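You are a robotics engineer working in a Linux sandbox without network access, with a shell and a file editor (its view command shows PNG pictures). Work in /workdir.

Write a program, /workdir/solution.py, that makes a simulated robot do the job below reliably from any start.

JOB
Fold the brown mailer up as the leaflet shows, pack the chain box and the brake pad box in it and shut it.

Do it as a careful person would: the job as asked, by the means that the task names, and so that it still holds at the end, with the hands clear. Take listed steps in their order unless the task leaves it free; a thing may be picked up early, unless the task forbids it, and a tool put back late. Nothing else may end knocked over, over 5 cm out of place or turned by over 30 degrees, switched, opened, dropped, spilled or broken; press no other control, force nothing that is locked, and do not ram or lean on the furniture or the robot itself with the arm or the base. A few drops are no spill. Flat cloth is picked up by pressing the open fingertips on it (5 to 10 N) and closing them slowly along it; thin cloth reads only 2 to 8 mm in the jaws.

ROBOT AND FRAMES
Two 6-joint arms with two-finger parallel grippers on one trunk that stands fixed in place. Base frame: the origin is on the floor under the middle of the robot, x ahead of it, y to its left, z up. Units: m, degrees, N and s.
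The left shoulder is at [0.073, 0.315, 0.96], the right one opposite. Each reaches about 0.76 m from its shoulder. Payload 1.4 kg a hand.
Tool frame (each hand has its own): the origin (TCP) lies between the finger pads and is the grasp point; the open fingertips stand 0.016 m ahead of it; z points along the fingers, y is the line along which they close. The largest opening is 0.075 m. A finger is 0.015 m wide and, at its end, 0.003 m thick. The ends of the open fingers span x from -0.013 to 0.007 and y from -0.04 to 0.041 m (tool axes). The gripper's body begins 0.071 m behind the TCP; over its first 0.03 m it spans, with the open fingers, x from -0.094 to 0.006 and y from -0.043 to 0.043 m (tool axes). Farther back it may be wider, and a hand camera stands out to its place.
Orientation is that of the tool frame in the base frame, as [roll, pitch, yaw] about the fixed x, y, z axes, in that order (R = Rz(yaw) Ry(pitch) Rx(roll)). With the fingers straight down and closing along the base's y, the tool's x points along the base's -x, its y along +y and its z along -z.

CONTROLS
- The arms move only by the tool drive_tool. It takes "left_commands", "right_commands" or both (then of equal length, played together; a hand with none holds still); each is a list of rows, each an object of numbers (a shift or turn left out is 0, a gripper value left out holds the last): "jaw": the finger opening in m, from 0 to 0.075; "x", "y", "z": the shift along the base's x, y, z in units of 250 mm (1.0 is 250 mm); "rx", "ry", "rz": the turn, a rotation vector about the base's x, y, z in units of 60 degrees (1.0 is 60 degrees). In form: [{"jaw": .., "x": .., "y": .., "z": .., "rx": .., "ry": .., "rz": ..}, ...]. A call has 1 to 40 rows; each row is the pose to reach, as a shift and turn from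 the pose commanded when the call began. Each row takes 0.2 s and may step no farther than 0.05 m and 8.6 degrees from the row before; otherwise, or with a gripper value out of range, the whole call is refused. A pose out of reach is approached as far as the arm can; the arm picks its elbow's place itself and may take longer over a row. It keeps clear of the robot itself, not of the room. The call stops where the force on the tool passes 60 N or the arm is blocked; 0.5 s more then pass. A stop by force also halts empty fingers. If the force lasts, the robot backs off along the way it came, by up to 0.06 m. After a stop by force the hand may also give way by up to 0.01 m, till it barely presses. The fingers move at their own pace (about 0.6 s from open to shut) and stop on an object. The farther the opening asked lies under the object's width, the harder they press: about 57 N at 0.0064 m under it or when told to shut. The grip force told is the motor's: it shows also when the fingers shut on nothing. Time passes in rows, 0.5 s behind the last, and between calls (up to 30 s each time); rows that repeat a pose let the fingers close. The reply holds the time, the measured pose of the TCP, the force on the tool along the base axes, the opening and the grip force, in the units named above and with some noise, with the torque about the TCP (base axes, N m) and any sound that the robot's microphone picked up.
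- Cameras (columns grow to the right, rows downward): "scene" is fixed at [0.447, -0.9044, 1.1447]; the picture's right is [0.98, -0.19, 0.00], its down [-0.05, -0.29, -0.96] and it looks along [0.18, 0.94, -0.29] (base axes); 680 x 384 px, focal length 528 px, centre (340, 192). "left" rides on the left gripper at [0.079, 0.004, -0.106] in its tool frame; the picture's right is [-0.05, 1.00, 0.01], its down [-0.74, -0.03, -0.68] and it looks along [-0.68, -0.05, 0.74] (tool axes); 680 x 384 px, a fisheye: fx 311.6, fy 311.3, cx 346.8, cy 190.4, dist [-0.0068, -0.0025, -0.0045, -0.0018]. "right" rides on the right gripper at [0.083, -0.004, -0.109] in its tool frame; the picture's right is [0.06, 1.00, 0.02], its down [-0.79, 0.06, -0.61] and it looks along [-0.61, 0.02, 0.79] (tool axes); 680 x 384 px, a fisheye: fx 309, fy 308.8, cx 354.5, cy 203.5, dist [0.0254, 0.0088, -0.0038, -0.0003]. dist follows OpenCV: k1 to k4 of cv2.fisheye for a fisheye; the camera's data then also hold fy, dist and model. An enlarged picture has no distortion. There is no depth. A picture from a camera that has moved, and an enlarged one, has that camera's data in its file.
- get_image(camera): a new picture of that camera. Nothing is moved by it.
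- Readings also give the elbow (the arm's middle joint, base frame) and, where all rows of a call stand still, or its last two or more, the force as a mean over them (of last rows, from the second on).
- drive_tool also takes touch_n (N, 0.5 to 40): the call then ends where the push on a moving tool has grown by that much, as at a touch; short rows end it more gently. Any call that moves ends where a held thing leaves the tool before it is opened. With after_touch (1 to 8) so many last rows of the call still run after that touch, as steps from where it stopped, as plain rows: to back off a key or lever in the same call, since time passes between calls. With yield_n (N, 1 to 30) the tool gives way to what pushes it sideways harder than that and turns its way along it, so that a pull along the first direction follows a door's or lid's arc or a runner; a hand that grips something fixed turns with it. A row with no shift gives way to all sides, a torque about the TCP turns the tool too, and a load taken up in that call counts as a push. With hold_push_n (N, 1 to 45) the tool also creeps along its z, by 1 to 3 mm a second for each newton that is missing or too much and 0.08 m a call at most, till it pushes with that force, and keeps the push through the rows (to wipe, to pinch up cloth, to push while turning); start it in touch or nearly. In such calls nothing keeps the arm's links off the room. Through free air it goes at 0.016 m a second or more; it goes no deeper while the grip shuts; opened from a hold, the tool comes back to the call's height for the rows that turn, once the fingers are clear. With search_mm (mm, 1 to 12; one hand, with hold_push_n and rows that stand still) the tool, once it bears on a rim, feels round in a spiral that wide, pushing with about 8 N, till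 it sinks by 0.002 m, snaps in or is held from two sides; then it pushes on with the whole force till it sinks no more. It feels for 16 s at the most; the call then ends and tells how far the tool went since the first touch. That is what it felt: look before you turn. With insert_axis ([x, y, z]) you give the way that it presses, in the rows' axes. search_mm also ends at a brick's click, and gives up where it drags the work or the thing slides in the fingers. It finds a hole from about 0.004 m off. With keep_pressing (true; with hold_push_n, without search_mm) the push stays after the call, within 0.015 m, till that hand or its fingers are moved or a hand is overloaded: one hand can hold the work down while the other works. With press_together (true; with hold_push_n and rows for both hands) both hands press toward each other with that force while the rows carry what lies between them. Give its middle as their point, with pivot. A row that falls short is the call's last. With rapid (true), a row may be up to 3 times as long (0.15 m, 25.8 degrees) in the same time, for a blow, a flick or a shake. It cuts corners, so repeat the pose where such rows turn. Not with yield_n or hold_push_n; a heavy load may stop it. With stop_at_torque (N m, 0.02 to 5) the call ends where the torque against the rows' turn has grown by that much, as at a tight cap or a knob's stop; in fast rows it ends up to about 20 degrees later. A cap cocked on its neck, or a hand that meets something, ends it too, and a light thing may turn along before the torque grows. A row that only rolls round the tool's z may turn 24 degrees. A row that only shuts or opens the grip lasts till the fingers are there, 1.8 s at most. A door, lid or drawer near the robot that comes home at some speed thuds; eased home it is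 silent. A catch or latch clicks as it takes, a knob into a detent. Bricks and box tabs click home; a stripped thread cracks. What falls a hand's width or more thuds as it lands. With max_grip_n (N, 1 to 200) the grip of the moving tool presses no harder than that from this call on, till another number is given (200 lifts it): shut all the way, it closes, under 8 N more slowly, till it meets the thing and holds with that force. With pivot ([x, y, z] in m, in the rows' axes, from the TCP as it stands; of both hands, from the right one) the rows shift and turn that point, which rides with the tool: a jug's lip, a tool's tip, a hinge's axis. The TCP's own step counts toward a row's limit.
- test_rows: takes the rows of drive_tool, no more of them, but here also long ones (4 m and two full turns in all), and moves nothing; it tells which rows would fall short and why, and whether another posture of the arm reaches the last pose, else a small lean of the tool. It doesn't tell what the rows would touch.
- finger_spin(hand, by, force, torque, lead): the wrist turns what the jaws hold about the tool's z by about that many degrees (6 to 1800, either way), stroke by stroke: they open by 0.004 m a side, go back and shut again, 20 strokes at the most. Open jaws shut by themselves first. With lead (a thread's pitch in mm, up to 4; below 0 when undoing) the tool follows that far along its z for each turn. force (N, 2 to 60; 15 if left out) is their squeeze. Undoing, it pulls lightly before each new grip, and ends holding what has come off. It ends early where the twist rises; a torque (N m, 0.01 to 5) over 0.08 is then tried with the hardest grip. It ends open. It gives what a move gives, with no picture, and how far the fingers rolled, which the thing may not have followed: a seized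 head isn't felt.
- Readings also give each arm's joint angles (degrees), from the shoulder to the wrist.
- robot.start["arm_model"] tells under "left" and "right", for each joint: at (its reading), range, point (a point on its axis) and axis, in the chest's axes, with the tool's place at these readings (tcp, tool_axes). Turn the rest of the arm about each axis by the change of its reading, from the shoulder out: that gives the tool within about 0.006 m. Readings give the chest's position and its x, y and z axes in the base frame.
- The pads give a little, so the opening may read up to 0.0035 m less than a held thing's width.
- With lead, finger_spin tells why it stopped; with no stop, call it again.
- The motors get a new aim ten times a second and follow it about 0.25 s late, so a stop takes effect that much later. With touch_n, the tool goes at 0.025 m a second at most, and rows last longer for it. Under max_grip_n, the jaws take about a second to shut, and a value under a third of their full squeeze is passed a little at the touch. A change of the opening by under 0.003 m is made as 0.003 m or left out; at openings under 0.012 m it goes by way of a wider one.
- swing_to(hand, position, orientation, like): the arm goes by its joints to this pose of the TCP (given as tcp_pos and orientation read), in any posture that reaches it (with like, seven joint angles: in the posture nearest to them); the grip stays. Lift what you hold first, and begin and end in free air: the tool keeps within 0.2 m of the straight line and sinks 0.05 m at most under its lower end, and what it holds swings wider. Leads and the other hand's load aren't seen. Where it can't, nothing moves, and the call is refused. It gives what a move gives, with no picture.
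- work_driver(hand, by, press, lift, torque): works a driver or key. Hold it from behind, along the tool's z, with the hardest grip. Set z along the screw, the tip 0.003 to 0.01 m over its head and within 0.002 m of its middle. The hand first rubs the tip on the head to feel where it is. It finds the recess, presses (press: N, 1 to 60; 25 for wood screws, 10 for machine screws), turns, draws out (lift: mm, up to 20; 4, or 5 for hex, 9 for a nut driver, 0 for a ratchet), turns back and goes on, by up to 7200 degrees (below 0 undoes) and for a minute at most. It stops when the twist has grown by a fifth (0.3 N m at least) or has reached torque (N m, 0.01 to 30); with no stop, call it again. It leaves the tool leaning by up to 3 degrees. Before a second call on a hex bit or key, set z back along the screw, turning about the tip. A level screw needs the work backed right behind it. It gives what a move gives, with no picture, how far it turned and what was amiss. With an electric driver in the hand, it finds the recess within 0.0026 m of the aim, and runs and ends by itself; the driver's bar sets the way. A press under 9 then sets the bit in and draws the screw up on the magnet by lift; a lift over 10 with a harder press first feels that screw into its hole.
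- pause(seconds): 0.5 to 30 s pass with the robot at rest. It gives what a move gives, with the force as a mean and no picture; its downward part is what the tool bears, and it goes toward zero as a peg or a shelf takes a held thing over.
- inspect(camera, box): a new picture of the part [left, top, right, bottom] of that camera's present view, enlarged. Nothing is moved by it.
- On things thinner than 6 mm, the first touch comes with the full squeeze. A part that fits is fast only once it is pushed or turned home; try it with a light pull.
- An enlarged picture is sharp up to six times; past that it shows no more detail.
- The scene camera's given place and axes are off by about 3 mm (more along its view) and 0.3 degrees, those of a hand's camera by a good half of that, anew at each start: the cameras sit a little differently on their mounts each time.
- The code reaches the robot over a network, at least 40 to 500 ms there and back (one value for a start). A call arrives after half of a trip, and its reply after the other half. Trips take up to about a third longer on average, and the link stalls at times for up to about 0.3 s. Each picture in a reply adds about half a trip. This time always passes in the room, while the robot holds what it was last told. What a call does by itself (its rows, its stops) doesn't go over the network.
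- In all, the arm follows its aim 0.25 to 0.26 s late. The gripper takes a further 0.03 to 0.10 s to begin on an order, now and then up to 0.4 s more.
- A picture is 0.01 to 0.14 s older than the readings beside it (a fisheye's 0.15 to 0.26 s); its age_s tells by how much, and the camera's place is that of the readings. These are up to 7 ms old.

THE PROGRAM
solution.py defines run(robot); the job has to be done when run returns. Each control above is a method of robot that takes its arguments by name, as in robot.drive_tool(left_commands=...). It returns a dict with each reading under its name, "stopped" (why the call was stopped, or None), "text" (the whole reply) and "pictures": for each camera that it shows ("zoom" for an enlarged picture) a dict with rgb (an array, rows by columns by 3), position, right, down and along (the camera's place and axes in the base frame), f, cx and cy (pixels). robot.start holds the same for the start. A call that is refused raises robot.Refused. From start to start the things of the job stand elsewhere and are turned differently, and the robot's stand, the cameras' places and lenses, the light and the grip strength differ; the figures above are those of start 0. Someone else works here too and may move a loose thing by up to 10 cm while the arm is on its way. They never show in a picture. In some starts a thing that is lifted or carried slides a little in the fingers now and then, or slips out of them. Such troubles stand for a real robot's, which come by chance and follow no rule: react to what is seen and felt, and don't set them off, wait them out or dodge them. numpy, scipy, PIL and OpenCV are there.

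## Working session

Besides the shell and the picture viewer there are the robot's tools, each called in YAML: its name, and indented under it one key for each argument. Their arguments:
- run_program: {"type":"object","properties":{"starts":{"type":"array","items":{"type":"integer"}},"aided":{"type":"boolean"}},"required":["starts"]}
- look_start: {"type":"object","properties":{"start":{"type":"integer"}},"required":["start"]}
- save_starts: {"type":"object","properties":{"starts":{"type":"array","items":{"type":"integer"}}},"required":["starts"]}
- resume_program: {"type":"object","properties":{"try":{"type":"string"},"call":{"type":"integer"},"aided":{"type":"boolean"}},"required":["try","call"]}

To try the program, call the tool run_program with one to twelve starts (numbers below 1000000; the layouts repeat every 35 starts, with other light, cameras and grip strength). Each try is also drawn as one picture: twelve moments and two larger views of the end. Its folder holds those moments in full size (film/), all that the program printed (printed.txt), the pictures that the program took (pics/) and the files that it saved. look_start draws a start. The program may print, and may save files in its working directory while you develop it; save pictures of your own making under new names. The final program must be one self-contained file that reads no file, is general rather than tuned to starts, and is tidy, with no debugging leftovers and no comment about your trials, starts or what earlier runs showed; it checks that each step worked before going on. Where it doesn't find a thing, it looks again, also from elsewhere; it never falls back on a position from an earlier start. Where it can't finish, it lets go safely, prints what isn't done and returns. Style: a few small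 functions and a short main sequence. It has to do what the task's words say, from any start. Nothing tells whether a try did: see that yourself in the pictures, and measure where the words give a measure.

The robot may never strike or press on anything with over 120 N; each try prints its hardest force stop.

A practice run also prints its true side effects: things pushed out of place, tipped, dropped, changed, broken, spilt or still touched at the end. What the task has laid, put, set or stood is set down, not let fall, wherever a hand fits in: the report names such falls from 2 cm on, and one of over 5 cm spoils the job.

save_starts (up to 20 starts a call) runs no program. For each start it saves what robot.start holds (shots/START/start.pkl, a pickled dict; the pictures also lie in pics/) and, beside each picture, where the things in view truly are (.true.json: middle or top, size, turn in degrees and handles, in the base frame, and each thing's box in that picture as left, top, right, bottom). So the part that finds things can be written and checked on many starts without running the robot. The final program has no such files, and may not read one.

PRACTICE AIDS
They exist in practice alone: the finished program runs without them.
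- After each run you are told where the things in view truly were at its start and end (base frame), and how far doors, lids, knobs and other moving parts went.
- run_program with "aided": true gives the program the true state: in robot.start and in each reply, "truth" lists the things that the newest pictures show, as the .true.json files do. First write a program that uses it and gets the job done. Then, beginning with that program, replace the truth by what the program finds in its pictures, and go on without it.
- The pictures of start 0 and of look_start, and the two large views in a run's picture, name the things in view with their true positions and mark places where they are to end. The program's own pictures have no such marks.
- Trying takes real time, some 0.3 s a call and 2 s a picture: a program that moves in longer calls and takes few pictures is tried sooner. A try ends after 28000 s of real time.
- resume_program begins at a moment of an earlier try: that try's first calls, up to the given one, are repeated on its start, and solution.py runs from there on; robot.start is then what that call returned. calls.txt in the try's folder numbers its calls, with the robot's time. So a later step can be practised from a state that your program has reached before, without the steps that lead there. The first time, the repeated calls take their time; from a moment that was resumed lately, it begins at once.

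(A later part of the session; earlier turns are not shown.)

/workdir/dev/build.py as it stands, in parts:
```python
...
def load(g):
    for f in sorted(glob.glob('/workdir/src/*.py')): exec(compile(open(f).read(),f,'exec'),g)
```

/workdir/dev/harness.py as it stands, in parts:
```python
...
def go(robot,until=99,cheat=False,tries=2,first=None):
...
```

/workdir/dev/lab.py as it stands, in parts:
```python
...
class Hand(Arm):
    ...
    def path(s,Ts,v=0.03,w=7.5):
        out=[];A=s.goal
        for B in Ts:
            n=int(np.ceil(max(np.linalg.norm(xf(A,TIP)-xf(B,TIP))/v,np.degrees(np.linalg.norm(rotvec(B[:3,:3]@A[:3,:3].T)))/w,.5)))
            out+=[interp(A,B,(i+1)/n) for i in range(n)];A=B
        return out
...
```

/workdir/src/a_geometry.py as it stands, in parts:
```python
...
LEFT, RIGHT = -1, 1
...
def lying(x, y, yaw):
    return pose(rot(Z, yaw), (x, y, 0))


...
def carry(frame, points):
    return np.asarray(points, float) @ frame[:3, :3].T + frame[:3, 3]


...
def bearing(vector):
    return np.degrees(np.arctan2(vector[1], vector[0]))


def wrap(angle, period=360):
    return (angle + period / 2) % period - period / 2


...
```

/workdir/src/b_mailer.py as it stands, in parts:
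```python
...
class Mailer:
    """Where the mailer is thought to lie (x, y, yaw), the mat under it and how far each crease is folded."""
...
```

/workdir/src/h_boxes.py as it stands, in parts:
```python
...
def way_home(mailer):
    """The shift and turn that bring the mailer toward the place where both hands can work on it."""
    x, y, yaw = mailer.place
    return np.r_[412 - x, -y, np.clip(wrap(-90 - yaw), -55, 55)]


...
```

View /tmp/a.png

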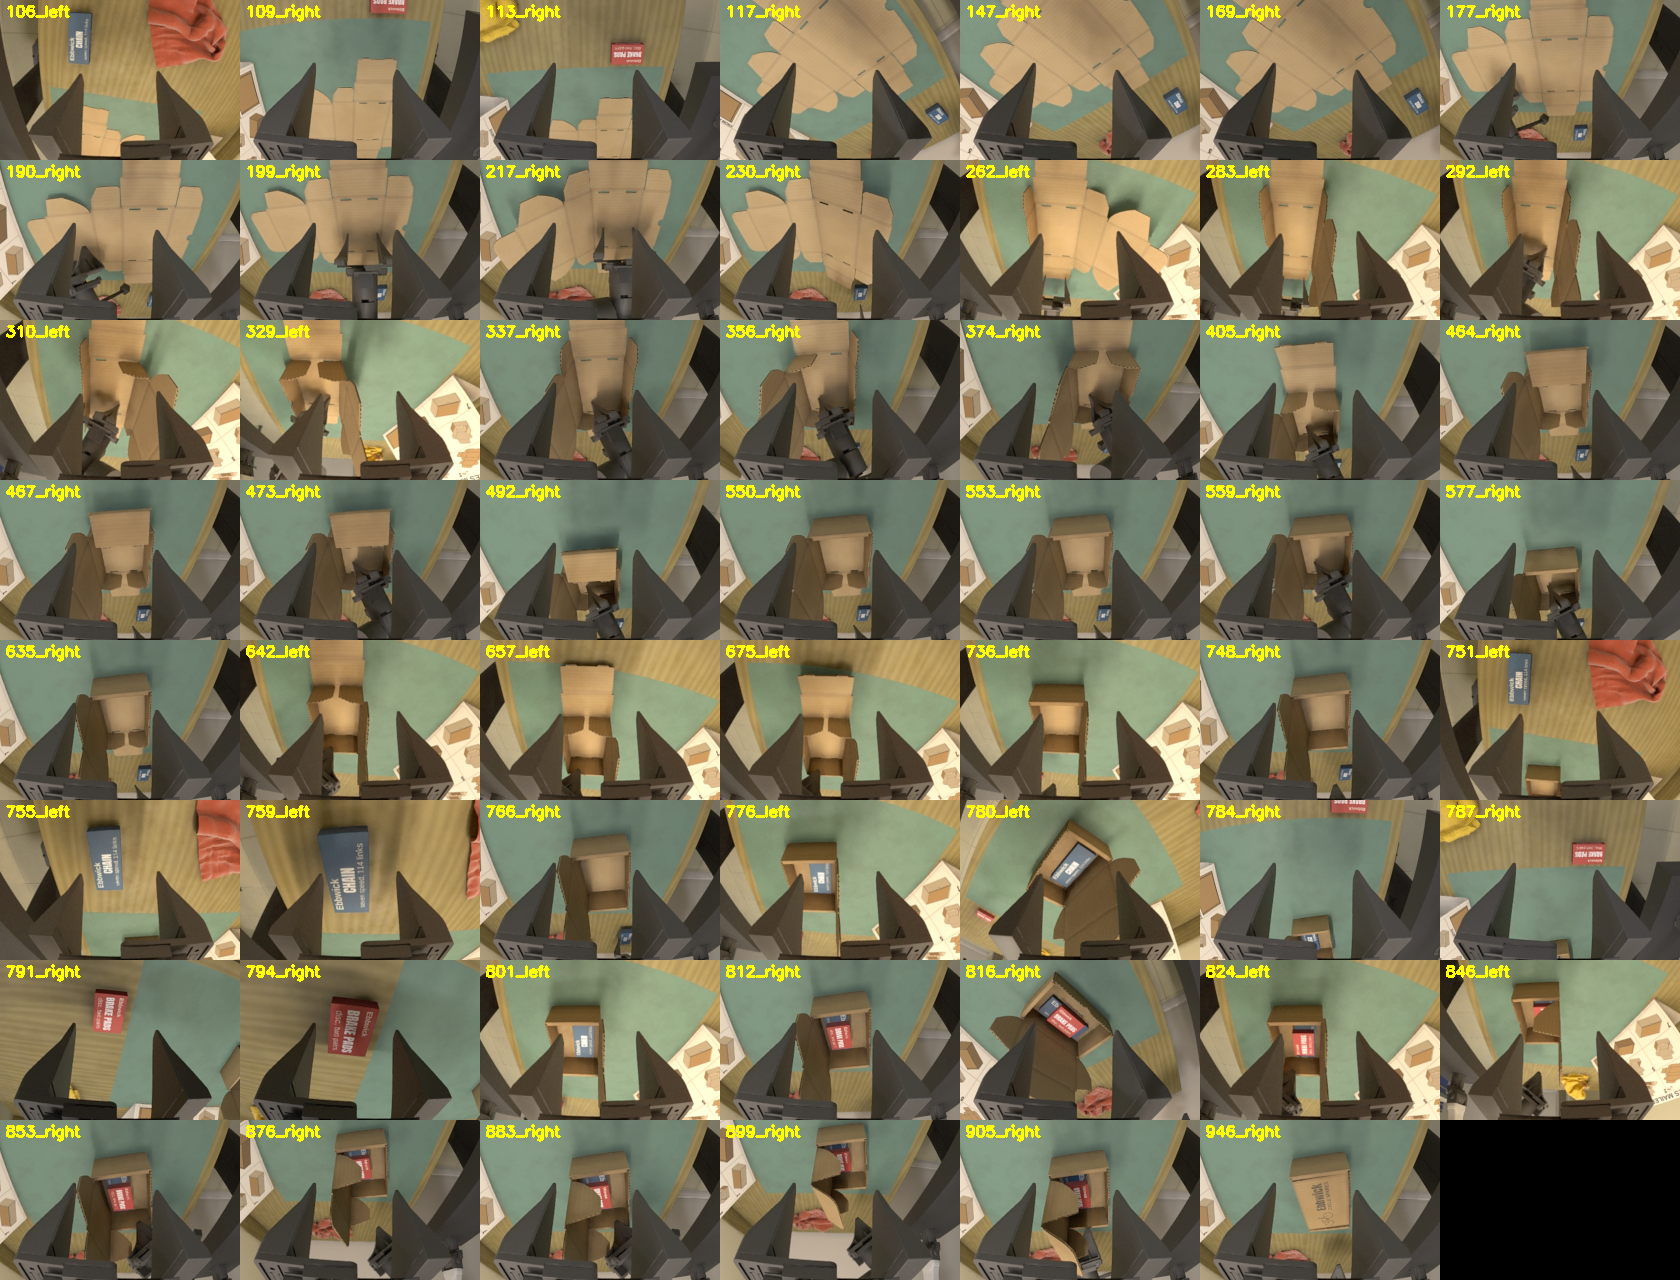

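View /tmp/b.png

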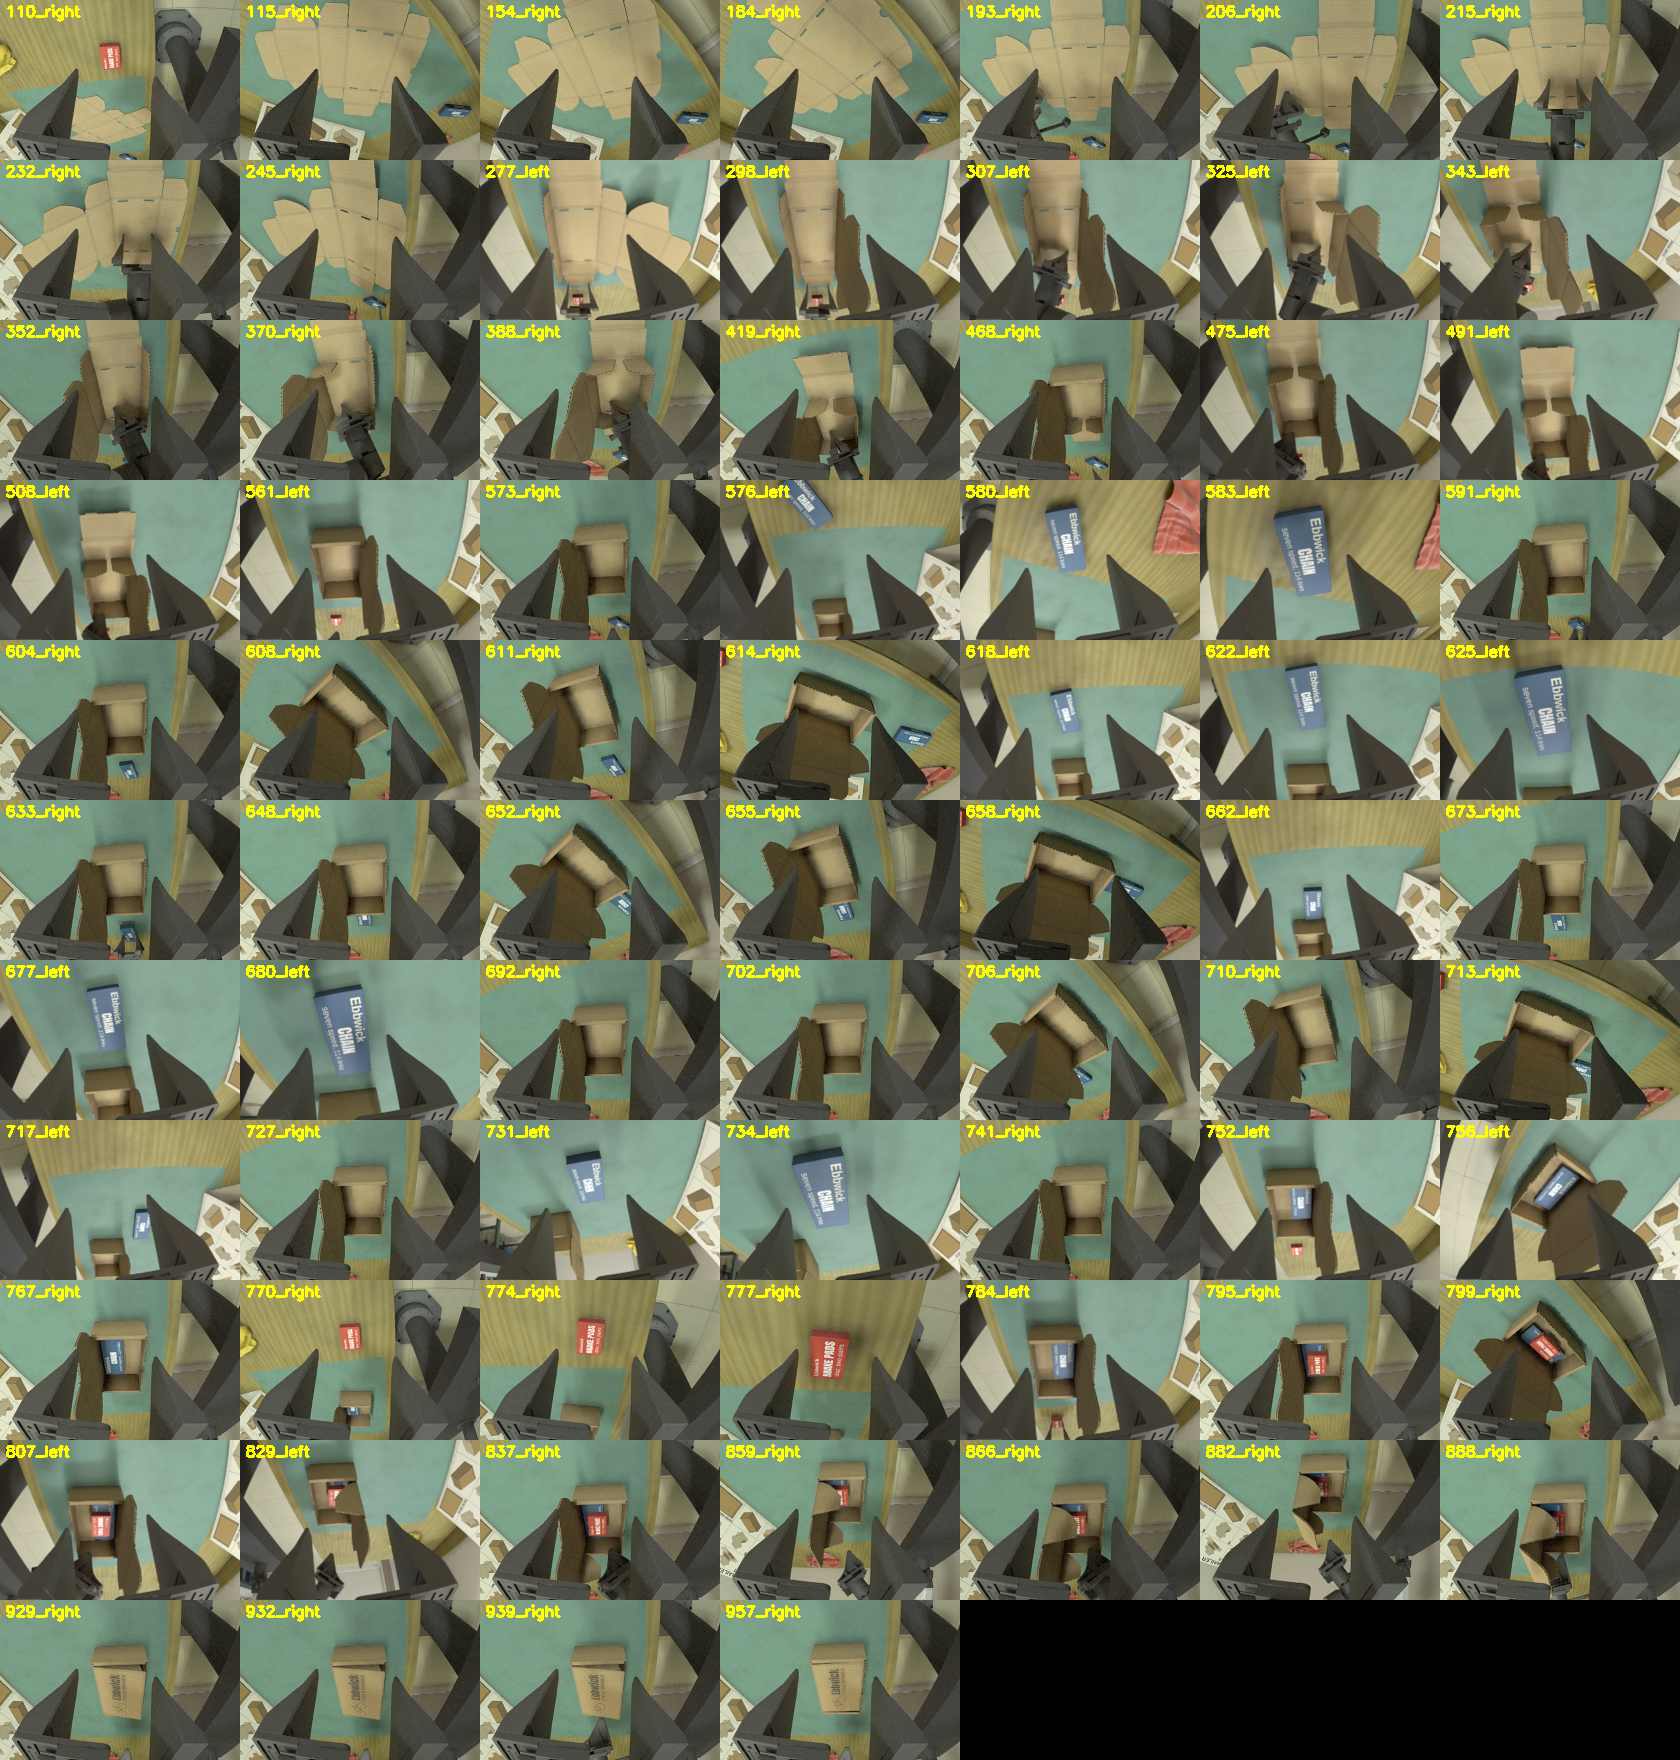

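View /tmp/c.png

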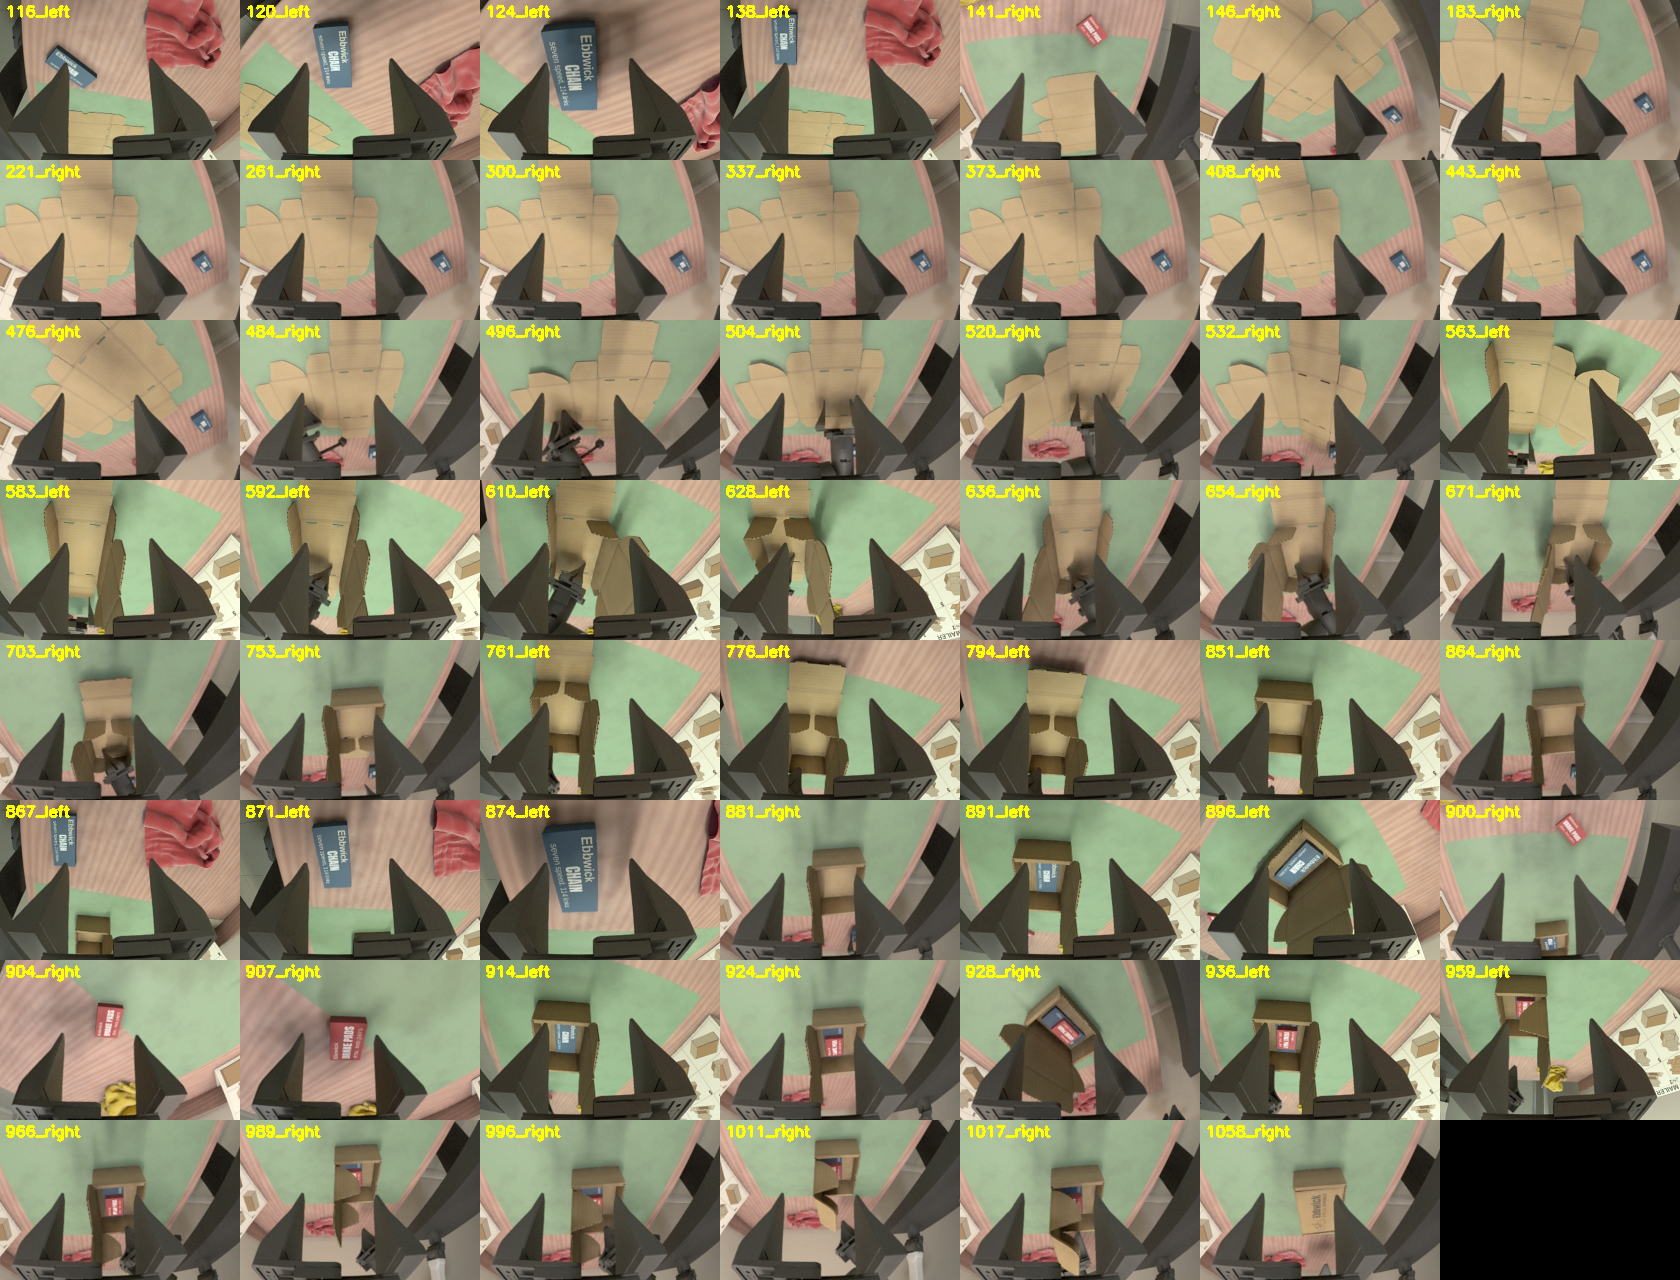

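```bash
cd /workdir; cp solution.py old/solution_106.py; cat > solution.py <<'E'
import sys;sys.path.insert(0,'/workdir/dev')
from harness import *
def run(robot):
    m=next(t for t in robot.start['truth'] if t['name']=='brown mailer')
    go(robot,until={-179:3,-96:12}.get(round(m['yaw']),16),cheat=False,tries=5)
E
cat dev/tr; cat dev/ov
```

```text
#!/bin/bash
# tr [first last] : trace lines of the newest run that changed something
d=$(ls -d /workdir/runs/* | tail -1); [ -n "$3" ] && d=/workdir/runs/$3
cut -d' ' -f1,3- $d/trace.txt | grep -v '^#[0-9]* | $' | awk -v a=${1:-0} -v b=${2:-99999} '{n=substr($1,2)+0; if(n>=a&&n<=b)print}'
#!/bin/bash
for r in /workdir/runs/$1*; do echo "== ${r##*/}"; awk '/^S[0-9]/{s=$1} /trouble|not done|failed|>>/{if($0!~/click/)print s,$0}' $r/log.txt | cut -c1-${2:-150}; done
```

run_program:
  starts: [98,101,107]
  aided: true

```text
start 98: the program ran to its end; ended at 911 s after 407 calls; force stops 0; side effects: none; picture: runs/107_start98/film.png
truly, at the start (base frame, m): brown mailer middle [0.364, -0.074, 0.732], turned -96.0 degrees; chain box middle [0.369, 0.244, 0.74], turned 86.0 degrees; brown mailer inside top [0.368, -0.074, 0.733], turned -96.0 degrees; brake pad box middle [0.318, -0.436, 0.738], turned -3.0 degrees; brown mailer right inner wall middle [0.345, -0.267, 0.732], turned to 0.0 degrees (shut 90.0, open 0.0); brown mailer right wall top middle [0.348, -0.233, 0.732], turned to 0.0 degrees (shut 90.0, open 0.0); brown mailer right outer wall middle [0.352, -0.199, 0.732], turned to -0.0 degrees (shut 90.0, open 0.0); brown mailer right front ear middle [0.269, -0.179, 0.732], turned to -0.0 degrees (shut 90.0, open 0.0); brown mailer left front ear middle [0.291, 0.047, 0.732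], turned to -0.0 degrees (shut 90.0, open 0.0); brown mailer left outer wall middle [0.376, 0.05, 0.732], turned to -0.0 degrees (shut 90.0, open 0.0); brown mailer right back ear middle [0.437, -0.195, 0.732], turned to 0.0 degrees (shut 90.0, open 0.0); brown mailer left wall top middle [0.379, 0.085, 0.732], turned to 0.0 degrees (shut 90.0, open 0.0); brown mailer front wall middle [0.279, -0.066, 0.732], turned to 0.0 degrees (shut 90.0, open 0.0); brown mailer left inner wall middle [0.383, 0.119, 0.732], turned to 0.0 degrees (shut 90.0, open 0.0); brown mailer left back ear middle [0.459, 0.031, 0.732], turned to 0.0 degrees (shut 90.0, open 0.0); brown mailer back wall middle [0.449, -0.082, 0.732], turned to -0.0 degrees (shut 90.0, open 0.0)
truly, at the end (base frame, m): brown mailer middle [0.415, 0.005, 0.732], turned -88.0 degrees; chain box middle [0.347, 0.363, 0.74], turned 89.0 degrees; brown mailer inside top [0.419, 0.005, 0.733], turned -88.0 degrees; brake pad box middle [0.318, -0.436, 0.738], turned -3.0 degrees; brown mailer left lid wing middle [0.469, 0.112, 0.847], turned to 1.3 degrees (shut 90.0, open 0.0); brown mailer right lid wing middle [0.475, -0.098, 0.847], turned to 0.6 degrees (shut 90.0, open 0.0); brown mailer left inner wall middle [0.409, 0.199, 0.732], turned to -0.1 degrees (shut 90.0, open 0.0); brown mailer left wall top middle [0.41, 0.165, 0.732], turned to -0.0 degrees (shut 90.0, open 0.0); brown mailer left front ear middle [0.381, 0.096, 0.763], turned to 86.0 degrees (shut 90.0, open 0.0); brown mailer left back ear middle [0.443, 0.099, 0.763], turned to 83.1 degrees (shut 90.0, open 0.0); brown mailer left outer wall middle [0.411, 0.13, 0.732], turned to 0.1 degrees (shut 90.0, open 0.0); brown mailer right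 wall top middle [0.417, -0.085, 0.795], turned to 83.5 degrees (shut 90.0, open 0.0); brown mailer tuck flap middle [0.474, 0.007, 0.927], turned to -0.9 degrees (shut 90.0, open 0.0); brown mailer right outer wall middle [0.417, -0.088, 0.763], turned to 89.6 degrees (shut 90.0, open 0.0); brown mailer right inner wall middle [0.417, -0.081, 0.765], turned to 95.8 degrees (shut 90.0, open 0.0); brown mailer right back ear middle [0.448, -0.084, 0.763], turned to 89.5 degrees (shut 90.0, open 0.0)
truly, parts that move: brown mailer right inner wall turns from 90 (shut) to 0 (open) degrees: 0 at the start, 0 to 110.8 on the way, 95.8 at the end; brown mailer right wall top turns from 90 (shut) to 0 (open) degrees: 0 at the start, -0.3 to 90.9 on the way, 83.5 at the end; brown mailer right outer wall turns from 90 (shut) to 0 (open) degrees: -0 at the start, -0 to 91 on the way, 89.6 at the end; brown mailer right front ear turns from 90 (shut) to 0 (open) degrees: -0 at the start, -11.7 to 143.9 on the way, 89.5 at the end; brown mailer left front ear turns from 90 (shut) to 0 (open) degrees: -0 at the start, -11.7 to 144.9 on the way, 86 at the end; brown mailer left outer wall turns from 90 (shut) to 0 (open) degrees: -0 at the start, -1.5 to 1.2 on the way, 0.1 at the end; brown mailer right back ear turns from 90 (shut) to 0 (open) degrees: 0 at the start, -11 to 139.8 on the way, 89.5 at the end; brown mailer left wall top turns from 90 (shut) to 0 (open) degrees: 0 at the start, -0.3 to 0.2 on the way, -0 at the end
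reached S12 @407

start 101: the program ran to its end; ended at 610 s after 440 calls; force stops 0; side effects: none; picture: runs/107_start101/film.png
truly, at the start (base frame, m): brown mailer middle [0.4, -0.008, 0.734], turned -179.0 degrees; chain box middle [0.373, 0.236, 0.742], turned -19.0 degrees; brown mailer inside top [0.4, -0.012, 0.736], turned -179.0 degrees; brake pad box middle [0.348, -0.402, 0.74], turned 125.0 degrees; brown mailer lid middle [0.404, -0.177, 0.734], turned to -0.0 degrees (shut 90.0, open 0.0); brown mailer right lid wing middle [0.298, -0.18, 0.734], turned to 0.0 degrees (shut 90.0, open 0.0); brown mailer tuck flap middle [0.405, -0.257, 0.734], turned to -0.0 degrees (shut 90.0, open 0.0); brown mailer back wall middle [0.402, -0.094, 0.734], turned to -0.0 degrees (shut 90.0, open 0.0); brown mailer right back ear middle [0.288, -0.094, 0.734], turned to 0.0 degrees (shut 90.0, open 0.0); brown mailer left lid wing middle [0.509, -0.175, 0.734], turned to 0.0 degrees (shut 90.0, open 0.0); brown mailer left back ear middle [0.516, -0.09, 0.734], turned to 0.0 degrees (shut 90.0, open 0.0); brown mailer right outer wall middle [0.275, -0.01, 0.734], turned to -0.0 degrees (shut 90.0, open 0.0); brown mailer right wall top middle [0.24, -0.011, 0.734], turned to -0.0 degrees (shut 90.0, open 0.0); brown mailer right inner wall middle [0.206, -0.012, 0.734], turned to -0.0 degrees (shut 90.0, open 0.0); brown mailer left outer wall middle [0.525, -0.005, 0.734], turned to -0.0 degrees (shut 90.0, open 0.0); brown mailer front wall middle [0.398, 0.077, 0.734], turned to 0.0 degrees (shut 90.0, open 0.0)
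truly, at the end (base frame, m): brown mailer middle [0.423, -0.006, 0.734], turned -92.0 degrees; chain box middle [0.351, 0.362, 0.742], turned -91.0 degrees; brown mailer inside top [0.427, -0.006, 0.736], turned -92.0 degrees; brake pad box middle [0.348, -0.402, 0.74], turned 125.0 degrees; brown mailer right inner wall middle [0.416, -0.2, 0.734], turned to 0.1 degrees (shut 90.0, open 0.0); brown mailer left inner wall middle [0.431, 0.188, 0.734], turned to 0.0 degrees (shut 90.0, open 0.0); brown mailer right wall top middle [0.417, -0.165, 0.734], turned to 0.1 degrees (shut 90.0, open 0.0); brown mailer left wall top middle [0.429, 0.154, 0.734], turned to 0.0 degrees (shut 90.0, open 0.0); brown mailer right front ear middle [0.335, -0.116, 0.734], turned to 0.0 degrees (shut 90.0, open 0.0); brown mailer left front ear middle [0.343, 0.111, 0.734], turned to 0.4 degrees (shut 90.0, open 0.0); brown mailer right outer wall middle [0.418, -0.131, 0.734], turned to 0.0 degrees (shut 90.0, open 0.0); red towel middle [0.632, 0.431, 0.748], its own corners [[0.663, 0.369, 0.733], [0.725, 0.438, 0.733], [0.546, 0.469, 0.733], [0.547, 0.307, 0.733]], 35% lying open; brown mailer left outer wall middle [0.428, 0.119, 0.734], turned to -0.0 degrees (shut 90.0, open 0.0); club jersey middle [0.619, -0.615, 0.768], its own corners (two of the hem, then the upper outer ends) [[0.54, -0.601, 0.734], [0.617, -0.592, 0.734], [0.624, -0.714, 0.734], [0.567, -0.535, 0.736]], the middle of its top edge [0.704, -0.678, 0.734], 17% lying open; brown mailer right back ear middle [0.503, -0.123, 0.734], turned to 0.0 degrees (shut 90.0, open 0.0); brown mailer left back ear middle [0.511, 0.105, 0.734], turned to 0.0 degrees (shut 90.0, open 0.0)
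truly, parts that move: brown mailer lid turns from 90 (shut) to 0 (open) degrees: -0 at the start, -0 to -0 on the way, 0 at the end; brown mailer right lid wing turns from 90 (shut) to 0 (open) degrees: 0 at the start, 0 to 0 on the way, 0 at the end; brown mailer tuck flap turns from 90 (shut) to 0 (open) degrees: -0 at the start, -0 to -0 on the way, -0 at the end; brown mailer back wall turns from 90 (shut) to 0 (open) degrees: -0 at the start, -0 to -0 on the way, -0 at the end; brown mailer right back ear turns from 90 (shut) to 0 (open) degrees: 0 at the start, 0 to 1.1 on the way, 0 at the end; brown mailer left lid wing turns from 90 (shut) to 0 (open) degrees: 0 at the start, 0 to 0 on the way, 0 at the end; brown mailer left back ear turns from 90 (shut) to 0 (open) degrees: 0 at the start, 0 to 0 on the way, 0 at the end; brown mailer right outer wall turns from 90 (shut) to 0 (open) degrees: -0 at the start, -0 to -0 on the way, 0 at the end
reached S3 @440

start 107: the program ran to its end; ended at 1234 s after 553 calls; force stops 0; side effects: none; picture: runs/107_start107/film.png
truly, at the start (base frame, m): brown mailer middle [0.451, 0.057, 0.747], turned -144.0 degrees; chain box middle [0.358, 0.427, 0.755], turned -54.0 degrees; brown mailer inside top [0.453, 0.054, 0.749], turned -144.0 degrees; brake pad box middle [0.396, -0.233, 0.755], turned -115.0 degrees; brown mailer front wall middle [0.4, 0.126, 0.747], turned to 0.0 degrees (shut 90.0, open 0.0); brown mailer right inner wall middle [0.295, -0.058, 0.747], turned to 0.0 degrees (shut 90.0, open 0.0); brown mailer right front ear middle [0.31, 0.057, 0.747], turned to -0.0 degrees (shut 90.0, open 0.0); brown mailer left front ear middle [0.492, 0.192, 0.747], turned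 to -0.0 degrees (shut 90.0, open 0.0); brown mailer right wall top middle [0.322, -0.038, 0.747], turned to 0.0 degrees (shut 90.0, open 0.0); brown mailer right outer wall middle [0.351, -0.017, 0.747], turned to -0.0 degrees (shut 90.0, open 0.0); brown mailer right back ear middle [0.41, -0.078, 0.747], turned to 0.0 degrees (shut 90.0, open 0.0); brown mailer left outer wall middle [0.551, 0.131, 0.747], turned to -0.0 degrees (shut 90.0, open 0.0); brown mailer left wall top middle [0.58, 0.152, 0.747], turned to 0.0 degrees (shut 90.0, open 0.0); brown mailer right lid wing middle [0.467, -0.142, 0.747], turned to 0.0 degrees (shut 90.0, open 0.0); brown mailer left inner wall middle [0.607, 0.173, 0.747], turned to 0.0 degrees (shut 90.0, open 0.0); brown mailer back wall middle [0.502, -0.012, 0.747], turned to -0.0 degrees (shut 90.0, open 0.0)
truly, at the end (base frame, m): brown mailer middle [0.406, 0.001, 0.747], turned -86.0 degrees; chain box middle [0.422, 0.0, 0.758], turned -86.0 degrees; brown mailer inside top [0.41, 0.002, 0.749], turned -86.0 degrees; brake pad box middle [0.416, 0.005, 0.777], turned -86.0 degrees; brown mailer left lid wing middle [0.455, 0.11, 0.863], turned to 1.2 degrees (shut 90.0, open 0.0); brown mailer right lid wing middle [0.471, -0.099, 0.863], turned to 0.8 degrees (shut 90.0, open 0.0); brown mailer left wall top middle [0.399, 0.091, 0.81], turned to 92.9 degrees (shut 90.0, open 0.0); brown mailer right wall top middle [0.413, -0.089, 0.81], turned to 88.9 degrees (shut 90.0, open 0.0); brown mailer right front ear middle [0.382, -0.091, 0.778], turned to 89.5 degrees (shut 90.0, open 0.0); brown mailer left front ear middle [0.368, 0.089, 0.778], turned to 89.5 degrees (shut 90.0, open 0.0); brown mailer left outer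 wall middle [0.399, 0.094, 0.779], turned to 89.6 degrees (shut 90.0, open 0.0); brown mailer right outer wall middle [0.413, -0.092, 0.779], turned to 89.6 degrees (shut 90.0, open 0.0); brown mailer right inner wall middle [0.413, -0.085, 0.779], turned to 90.4 degrees (shut 90.0, open 0.0); brown mailer left inner wall middle [0.399, 0.087, 0.779], turned to 86.4 degrees (shut 90.0, open 0.0); red towel middle [0.588, 0.623, 0.761], its own corners [[0.63, 0.569, 0.746], [0.677, 0.649, 0.746], [0.495, 0.643, 0.746], [0.53, 0.485, 0.746]], 35% lying open; brown mailer right back ear middle [0.444, -0.086, 0.778], turned to 89.5 degrees (shut 90.0, open 0.0)
truly, parts that move: brown mailer front wall turns from 90 (shut) to 0 (open) degrees: 0 at the start, 0 to 142.7 on the way, 88.9 at the end; brown mailer right inner wall turns from 90 (shut) to 0 (open) degrees: 0 at the start, -0.2 to 115.3 on the way, 90.4 at the end; brown mailer right front ear turns from 90 (shut) to 0 (open) degrees: -0 at the start, -17.7 to 144.6 on the way, 89.5 at the end; brown mailer left front ear turns from 90 (shut) to 0 (open) degrees: -0 at the start, -17.7 to 144.5 on the way, 89.5 at the end; brown mailer right wall top turns from 90 (shut) to 0 (open) degrees: 0 at the start, -0.2 to 90.2 on the way, 88.9 at the end; brown mailer right outer wall turns from 90 (shut) to 0 (open) degrees: -0 at the start, -0 to 91.2 on the way, 89.6 at the end; brown mailer right back ear turns from 90 (shut) to 0 (open) degrees: 0 at the start, -10 to 138.2 on the way, 89.5 at the end; brown mailer left outer wall turns from 90 (shut) to 0 (open) degrees: -0 at the start, -2 to 90.4 on the way, 89.6 at the end
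reached S16 @553
```

```bash
cd /workdir; dev/ov 107; dev/tr 130 215 107_start101 | awk 'NR%3==0 || /press|reach/' | cut -c1-150 | head -50; echo; grep "^S1[1-5]" runs/107_start107/log.txt runs/107_start98/log.txt
```

```text
== 107_start101
== 107_start107
== 107_start98
#135 L[-148 -66 59] e[2 0 -1] w0 R[151 65 60] e[2 0 0] w0 | 
#138 L[-145 -63 -1] e[-2 -4 0] p[0 0 -2] w0 R[145 61 -1] e[2 2 -1] p[0 0 -2] w0 | 
#141 L[-127 -87 3] e[-2 2 3] p[0 0 -2] w0 R[144 67 0] e[4 -5 0] p[0 0 -2] w0 | 
#144 L[-106 -115 2] e[-2 1 2] p[0 0 -2] w0 R[141 73 0] e[7 -9 0] p[0 0 -2] w0 | 
#147 L[-82 -141 1] e[-1 1 1] p[0 0 -2] w0 R[134 84 0] e[9 -7 0] p[0 0 -2] w0 | M[484 -30 -146]
#150 L[-56 -164 1] e[-1 1 1] p[0 0 -2] w0 R[122 92 -1] e[9 -4 -1] p[0 0 -2] w0 | M[493 -29 -143]
#153 L[-28 -185 1] e[0 0 1] p[0 0 -2] w0 R[107 96 0] e[7 -3 0] p[0 0 -2] w0 | M[505 -24 -142]
#156 L[2 -201 0] e[-1 0 0] p[0 0 -2] w0 R[92 96 -1] e[7 -2 -1] p[0 0 -2] w0 | M[517 -17 -141]
#159 L[11 -203 0] e[-1 2 0] p[0 1 -2] w0 | 
#162 L[15 -223 120] e[0 -1 0] w0 R[78 113 118] e[1 -1 -2] w0 | 
#167 L[-93 -494 200] e[-1 -1 0] w0 R[450 173 200] e[-1 -1 0] w75 | 
#170 L[-149 -66 0] e[0 0 0] w0 R[150 65 1] e[1 0 1] w0 | 
#173 L[-140 -71 1] e[-3 -1 1] p[0 0 -2] w0 R[146 61 -1] e[1 -1 -1] p[0 0 -2] w0 | 
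#176 L[-117 -98 3] e[-2 1 3] p[0 0 -2] w0 R[147 64 -2] e[0 -3 -2] p[0 0 -2] w0 | 
#179 L[-92 -126 1] e[0 0 1] p[0 0 -2] w0 R[149 66 -1] e[1 -5 -1] p[0 0 -2] w0 | 
#182 L[-67 -152 0] e[-1 1 1] p[0 0 -2] w0 | 
#185 L[-39 -177 1] e[0 0 1] p[0 0 -2] w0 | 
#188 L[-11 -200 1] e[-1 0 1] p[0 0 -2] w0 R[147 68 -1] e[8 -4 -1] p[0 0 -2] w0 | 
#191 L[18 -220 0] e[-1 0 0] p[0 0 -2] w0 R[140 66 -1] e[7 -3 -1] p[0 0 -2] w0 | M[529 -5 -139]
#194 L[40 -232 0] e[0 0 0] p[0 0 -2] w0 R[122 66 -1] e[-7 0 -1] p[-3 1 -2] w0 | M[543 11 -141]
#197 L[41 -249 8] e[-1 0 0] w0 R[128 81 7] e[1 -1 -1] w0 | 
#200 R[87 -18 175] e[1 0 1] w75 | 
#206 L[-148 -65 0] e[1 0 0] w0 R[150 65 1] e[1 0 1] w0 | 
#209 L[-138 -70 1] e[-3 -1 1] p[0 0 -2] w0 R[151 65 0] e[5 4 0] p[0 0 -2] w0 | M[541 9 -140]
#212 L[-114 -94 3] e[-1 1 3] p[0 0 -2] w0 R[152 67 1] e[0 -1 1] p[0 0 -2] w0 | 
#215 L[-88 -122 1] e[-1 -1 2] p[0 0 -2] w0 R[153 68 1] e[-3 -6 1] p[0 0 -2] w0 | 

runs/107_start107/log.txt:S11 @337 locking the right inner wall
runs/107_start107/log.txt:S12 @413 locking the left inner wall
runs/107_start107/log.txt:S13 @477 pressing the side walls home
runs/107_start107/log.txt:S14 @489 packing the chain box
runs/107_start107/log.txt:S15 @521 packing the brake pad box
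runs/107_start98/log.txt:S11 @322 locking the right inner wall
```

```bash
cd /workdir/dev; cat > slidestat.py <<'E'
from off import *
np.set_printoptions(precision=0)
for pat in sys.argv[1:]:
  for r in sorted(glob.glob(f'/workdir/runs/{pat}')):
    P=[]
    for f in sorted(glob.glob(r+'/v*.pkl')):
        d=pickle.load(open(f,'rb'))
        if d['step']>2: break
        if d['step']==2 and 'brown mailer' in d['truth']:
            t=d['truth']['brown mailer'];T=d['G']@lying(*1000*np.array(t['centre'][:2]),t['yaw']);P.append(np.r_[T[:2,3],bearing(T[:,0])])
    o=[]
    for a,b in zip(P,P[1:]):
        mv=way_home(Mailer(a));D=[]
        for s in(LEFT,RIGHT):
            f,l=[norm(carry(lying(*a+p*mv),s*np.r_[143.4,np.copysign(59.3,mv[2]),0])[:2]-(60,-300*s)) for p in(0,1)]
            D.append(f"{'u' if f<400 or f<l<445 else 'F'}{f:.0f}>{l:.0f}")
        e=b-a-mv;e[2]=wrap(e[2]);o.append(' '.join(D)+f' t{mv[2]:.0f} e{norm(e[:2]):.0f}/{e[2]:.0f}')
    if o: print(r.split('start')[-1],' | '.join(o))
E
python slidestat.py '096*' '102*' '105*' '107*'
```

```text
60 u293>332 u406>440 t16 e1/0
61 u411>440 u387>332 t-12 e8/2
62 u293>332 u437>440 t7 e0/0
63 u338>332 u356>440 t5 e50/-7 | u346>332 u384>440 t7 e3/1
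64 F463>332 u399>440 t38 e20/-14 | u372>332 u421>440 t14 e3/-1
65 u220>440 F410>332 t-40 e12/4 | F442>440 u347>332 t-4 e1/-0
66 F536>410 u302>354 t55 e10/-3 | F428>332 u357>440 t37 e6/-2
67 u372>332 F549>440 t6 e10/4 | u437>440 u348>332 t-4 e6/1
68 u430>440 F434>332 t-29 e20/9 | u432>440 u354>332 t-9 e6/1
69 u397>440 F495>332 t-35 e28/9 | F443>440 u371>332 t-9 e3/0
70 u409>440 F511>332 t-22 e12/-1 | u321>332 u431>440 t1 e3/-2
72 F489>332 u384>440 t54 e63/-43 | F462>332 u396>440 t43 e58/-35 | F439>332 u407>440 t35 e52/-30 | F421>332 u411>440 t30 e10/-2
73 u266>332 u438>440 t9 e3/1
74 F504>332 u375>440 t50 e25/-9 | u374>332 u438>440 t9 e4/-1
75 u427>440 F428>332 t-16 e14/-1 | u320>332 u426>440 t1 e9/-1
76 u269>440 F470>332 t-36 e26/9 | u413>440 u367>332 t-9 e1/0
77 u396>440 u399>332 t-47 e12/3
78 F423>332 F468>440 t30 e3/-0
79 u381>440 F418>332 t-32 e1/-0
80 u271>332 u335>440 t14 e0/-0
81 u383>440 u323>332 t-10 e3/1
82 F460>332 F444>440 t45 e22/-5 | u335>332 u440>440 t5 e4/0
83 u341>332 F443>440 t4 e2/-0
84 u377>440 u373>332 t-39 e4/1
85 F454>332 u377>440 t51 e16/-7 | u336>332 u425>440 t7 e6/-1
86 u418>440 u386>332 t-23 e12/6 | u430>440 u338>332 t-6 e0/-0
87 F418>332 F469>440 t22 e1/1
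88 F414>332 u418>440 t24 e6/-1
89 F455>332 u420>440 t21 e3/-0
90 u403>440 u399>332 t-24 e1/-1
91 F406>332 u368>440 t20 e1/1
92 u356>332 u360>440 t26 e1/1
93 u347>332 u382>440 t8 e16/0 | u425>440 u327>332 t-0 e5/0
94 u382>332 F487>440 t2 e2/2
95 u293>332 u406>440 t16 e11/0
96 u411>440 u388>332 t-12 e5/-0
101 F536>410 u302>354 t55 e72/-27 | F555>343 u356>424 t55 e117/-45 | F571>332 u423>440 t51 e131/-51 | F577>332 F444>440 t51 e124/-48 | F563>332 F443>440 t48 e118/-47 | F554>332 u439>440 t47 e112/-45 | F543>332 u438>440 t45 e108/-42 | F531>332 F441>440 t42 e103/-40 | F519>332 u439>440 t40 e98/-37 | F506>332 F441>440 t37 e7/-2
107 F489>332 u384>440 t54 e41/-29 | u397>332 u394>440 t29 e4/0
98 u338>332 u355>440 t5 e24/-3 | u337>332 u414>440 t3 e16/1
```

```bash
cd /workdir; for d in old/src_079 old/src_08[3-9]; do echo $d; sed -n '/    def at(side, part/,/rig.reach/p' $d/h_boxes.py | grep "hand_at\|lean\|if "; done 2>/dev/null | head -40
```

```text
old/src_079
        if first < 400 or first < last < 445:
            return hand_at(point, -105 * side, np.interp(distance, (425, 540), (-3, 25)), toward)
        return hand_at(point, toward + 80 * side, np.interp(distance, (320, 420), (5, 54)), toward)
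old/src_083
        if first < 400 or first < last < 445:
            return hand_at(point, -105 * side, np.interp(distance, (425, 540), (-3, 25)), toward)
        return hand_at(point, toward + 80 * side, np.interp(distance, (320, 420), (5, 54)), toward)
```

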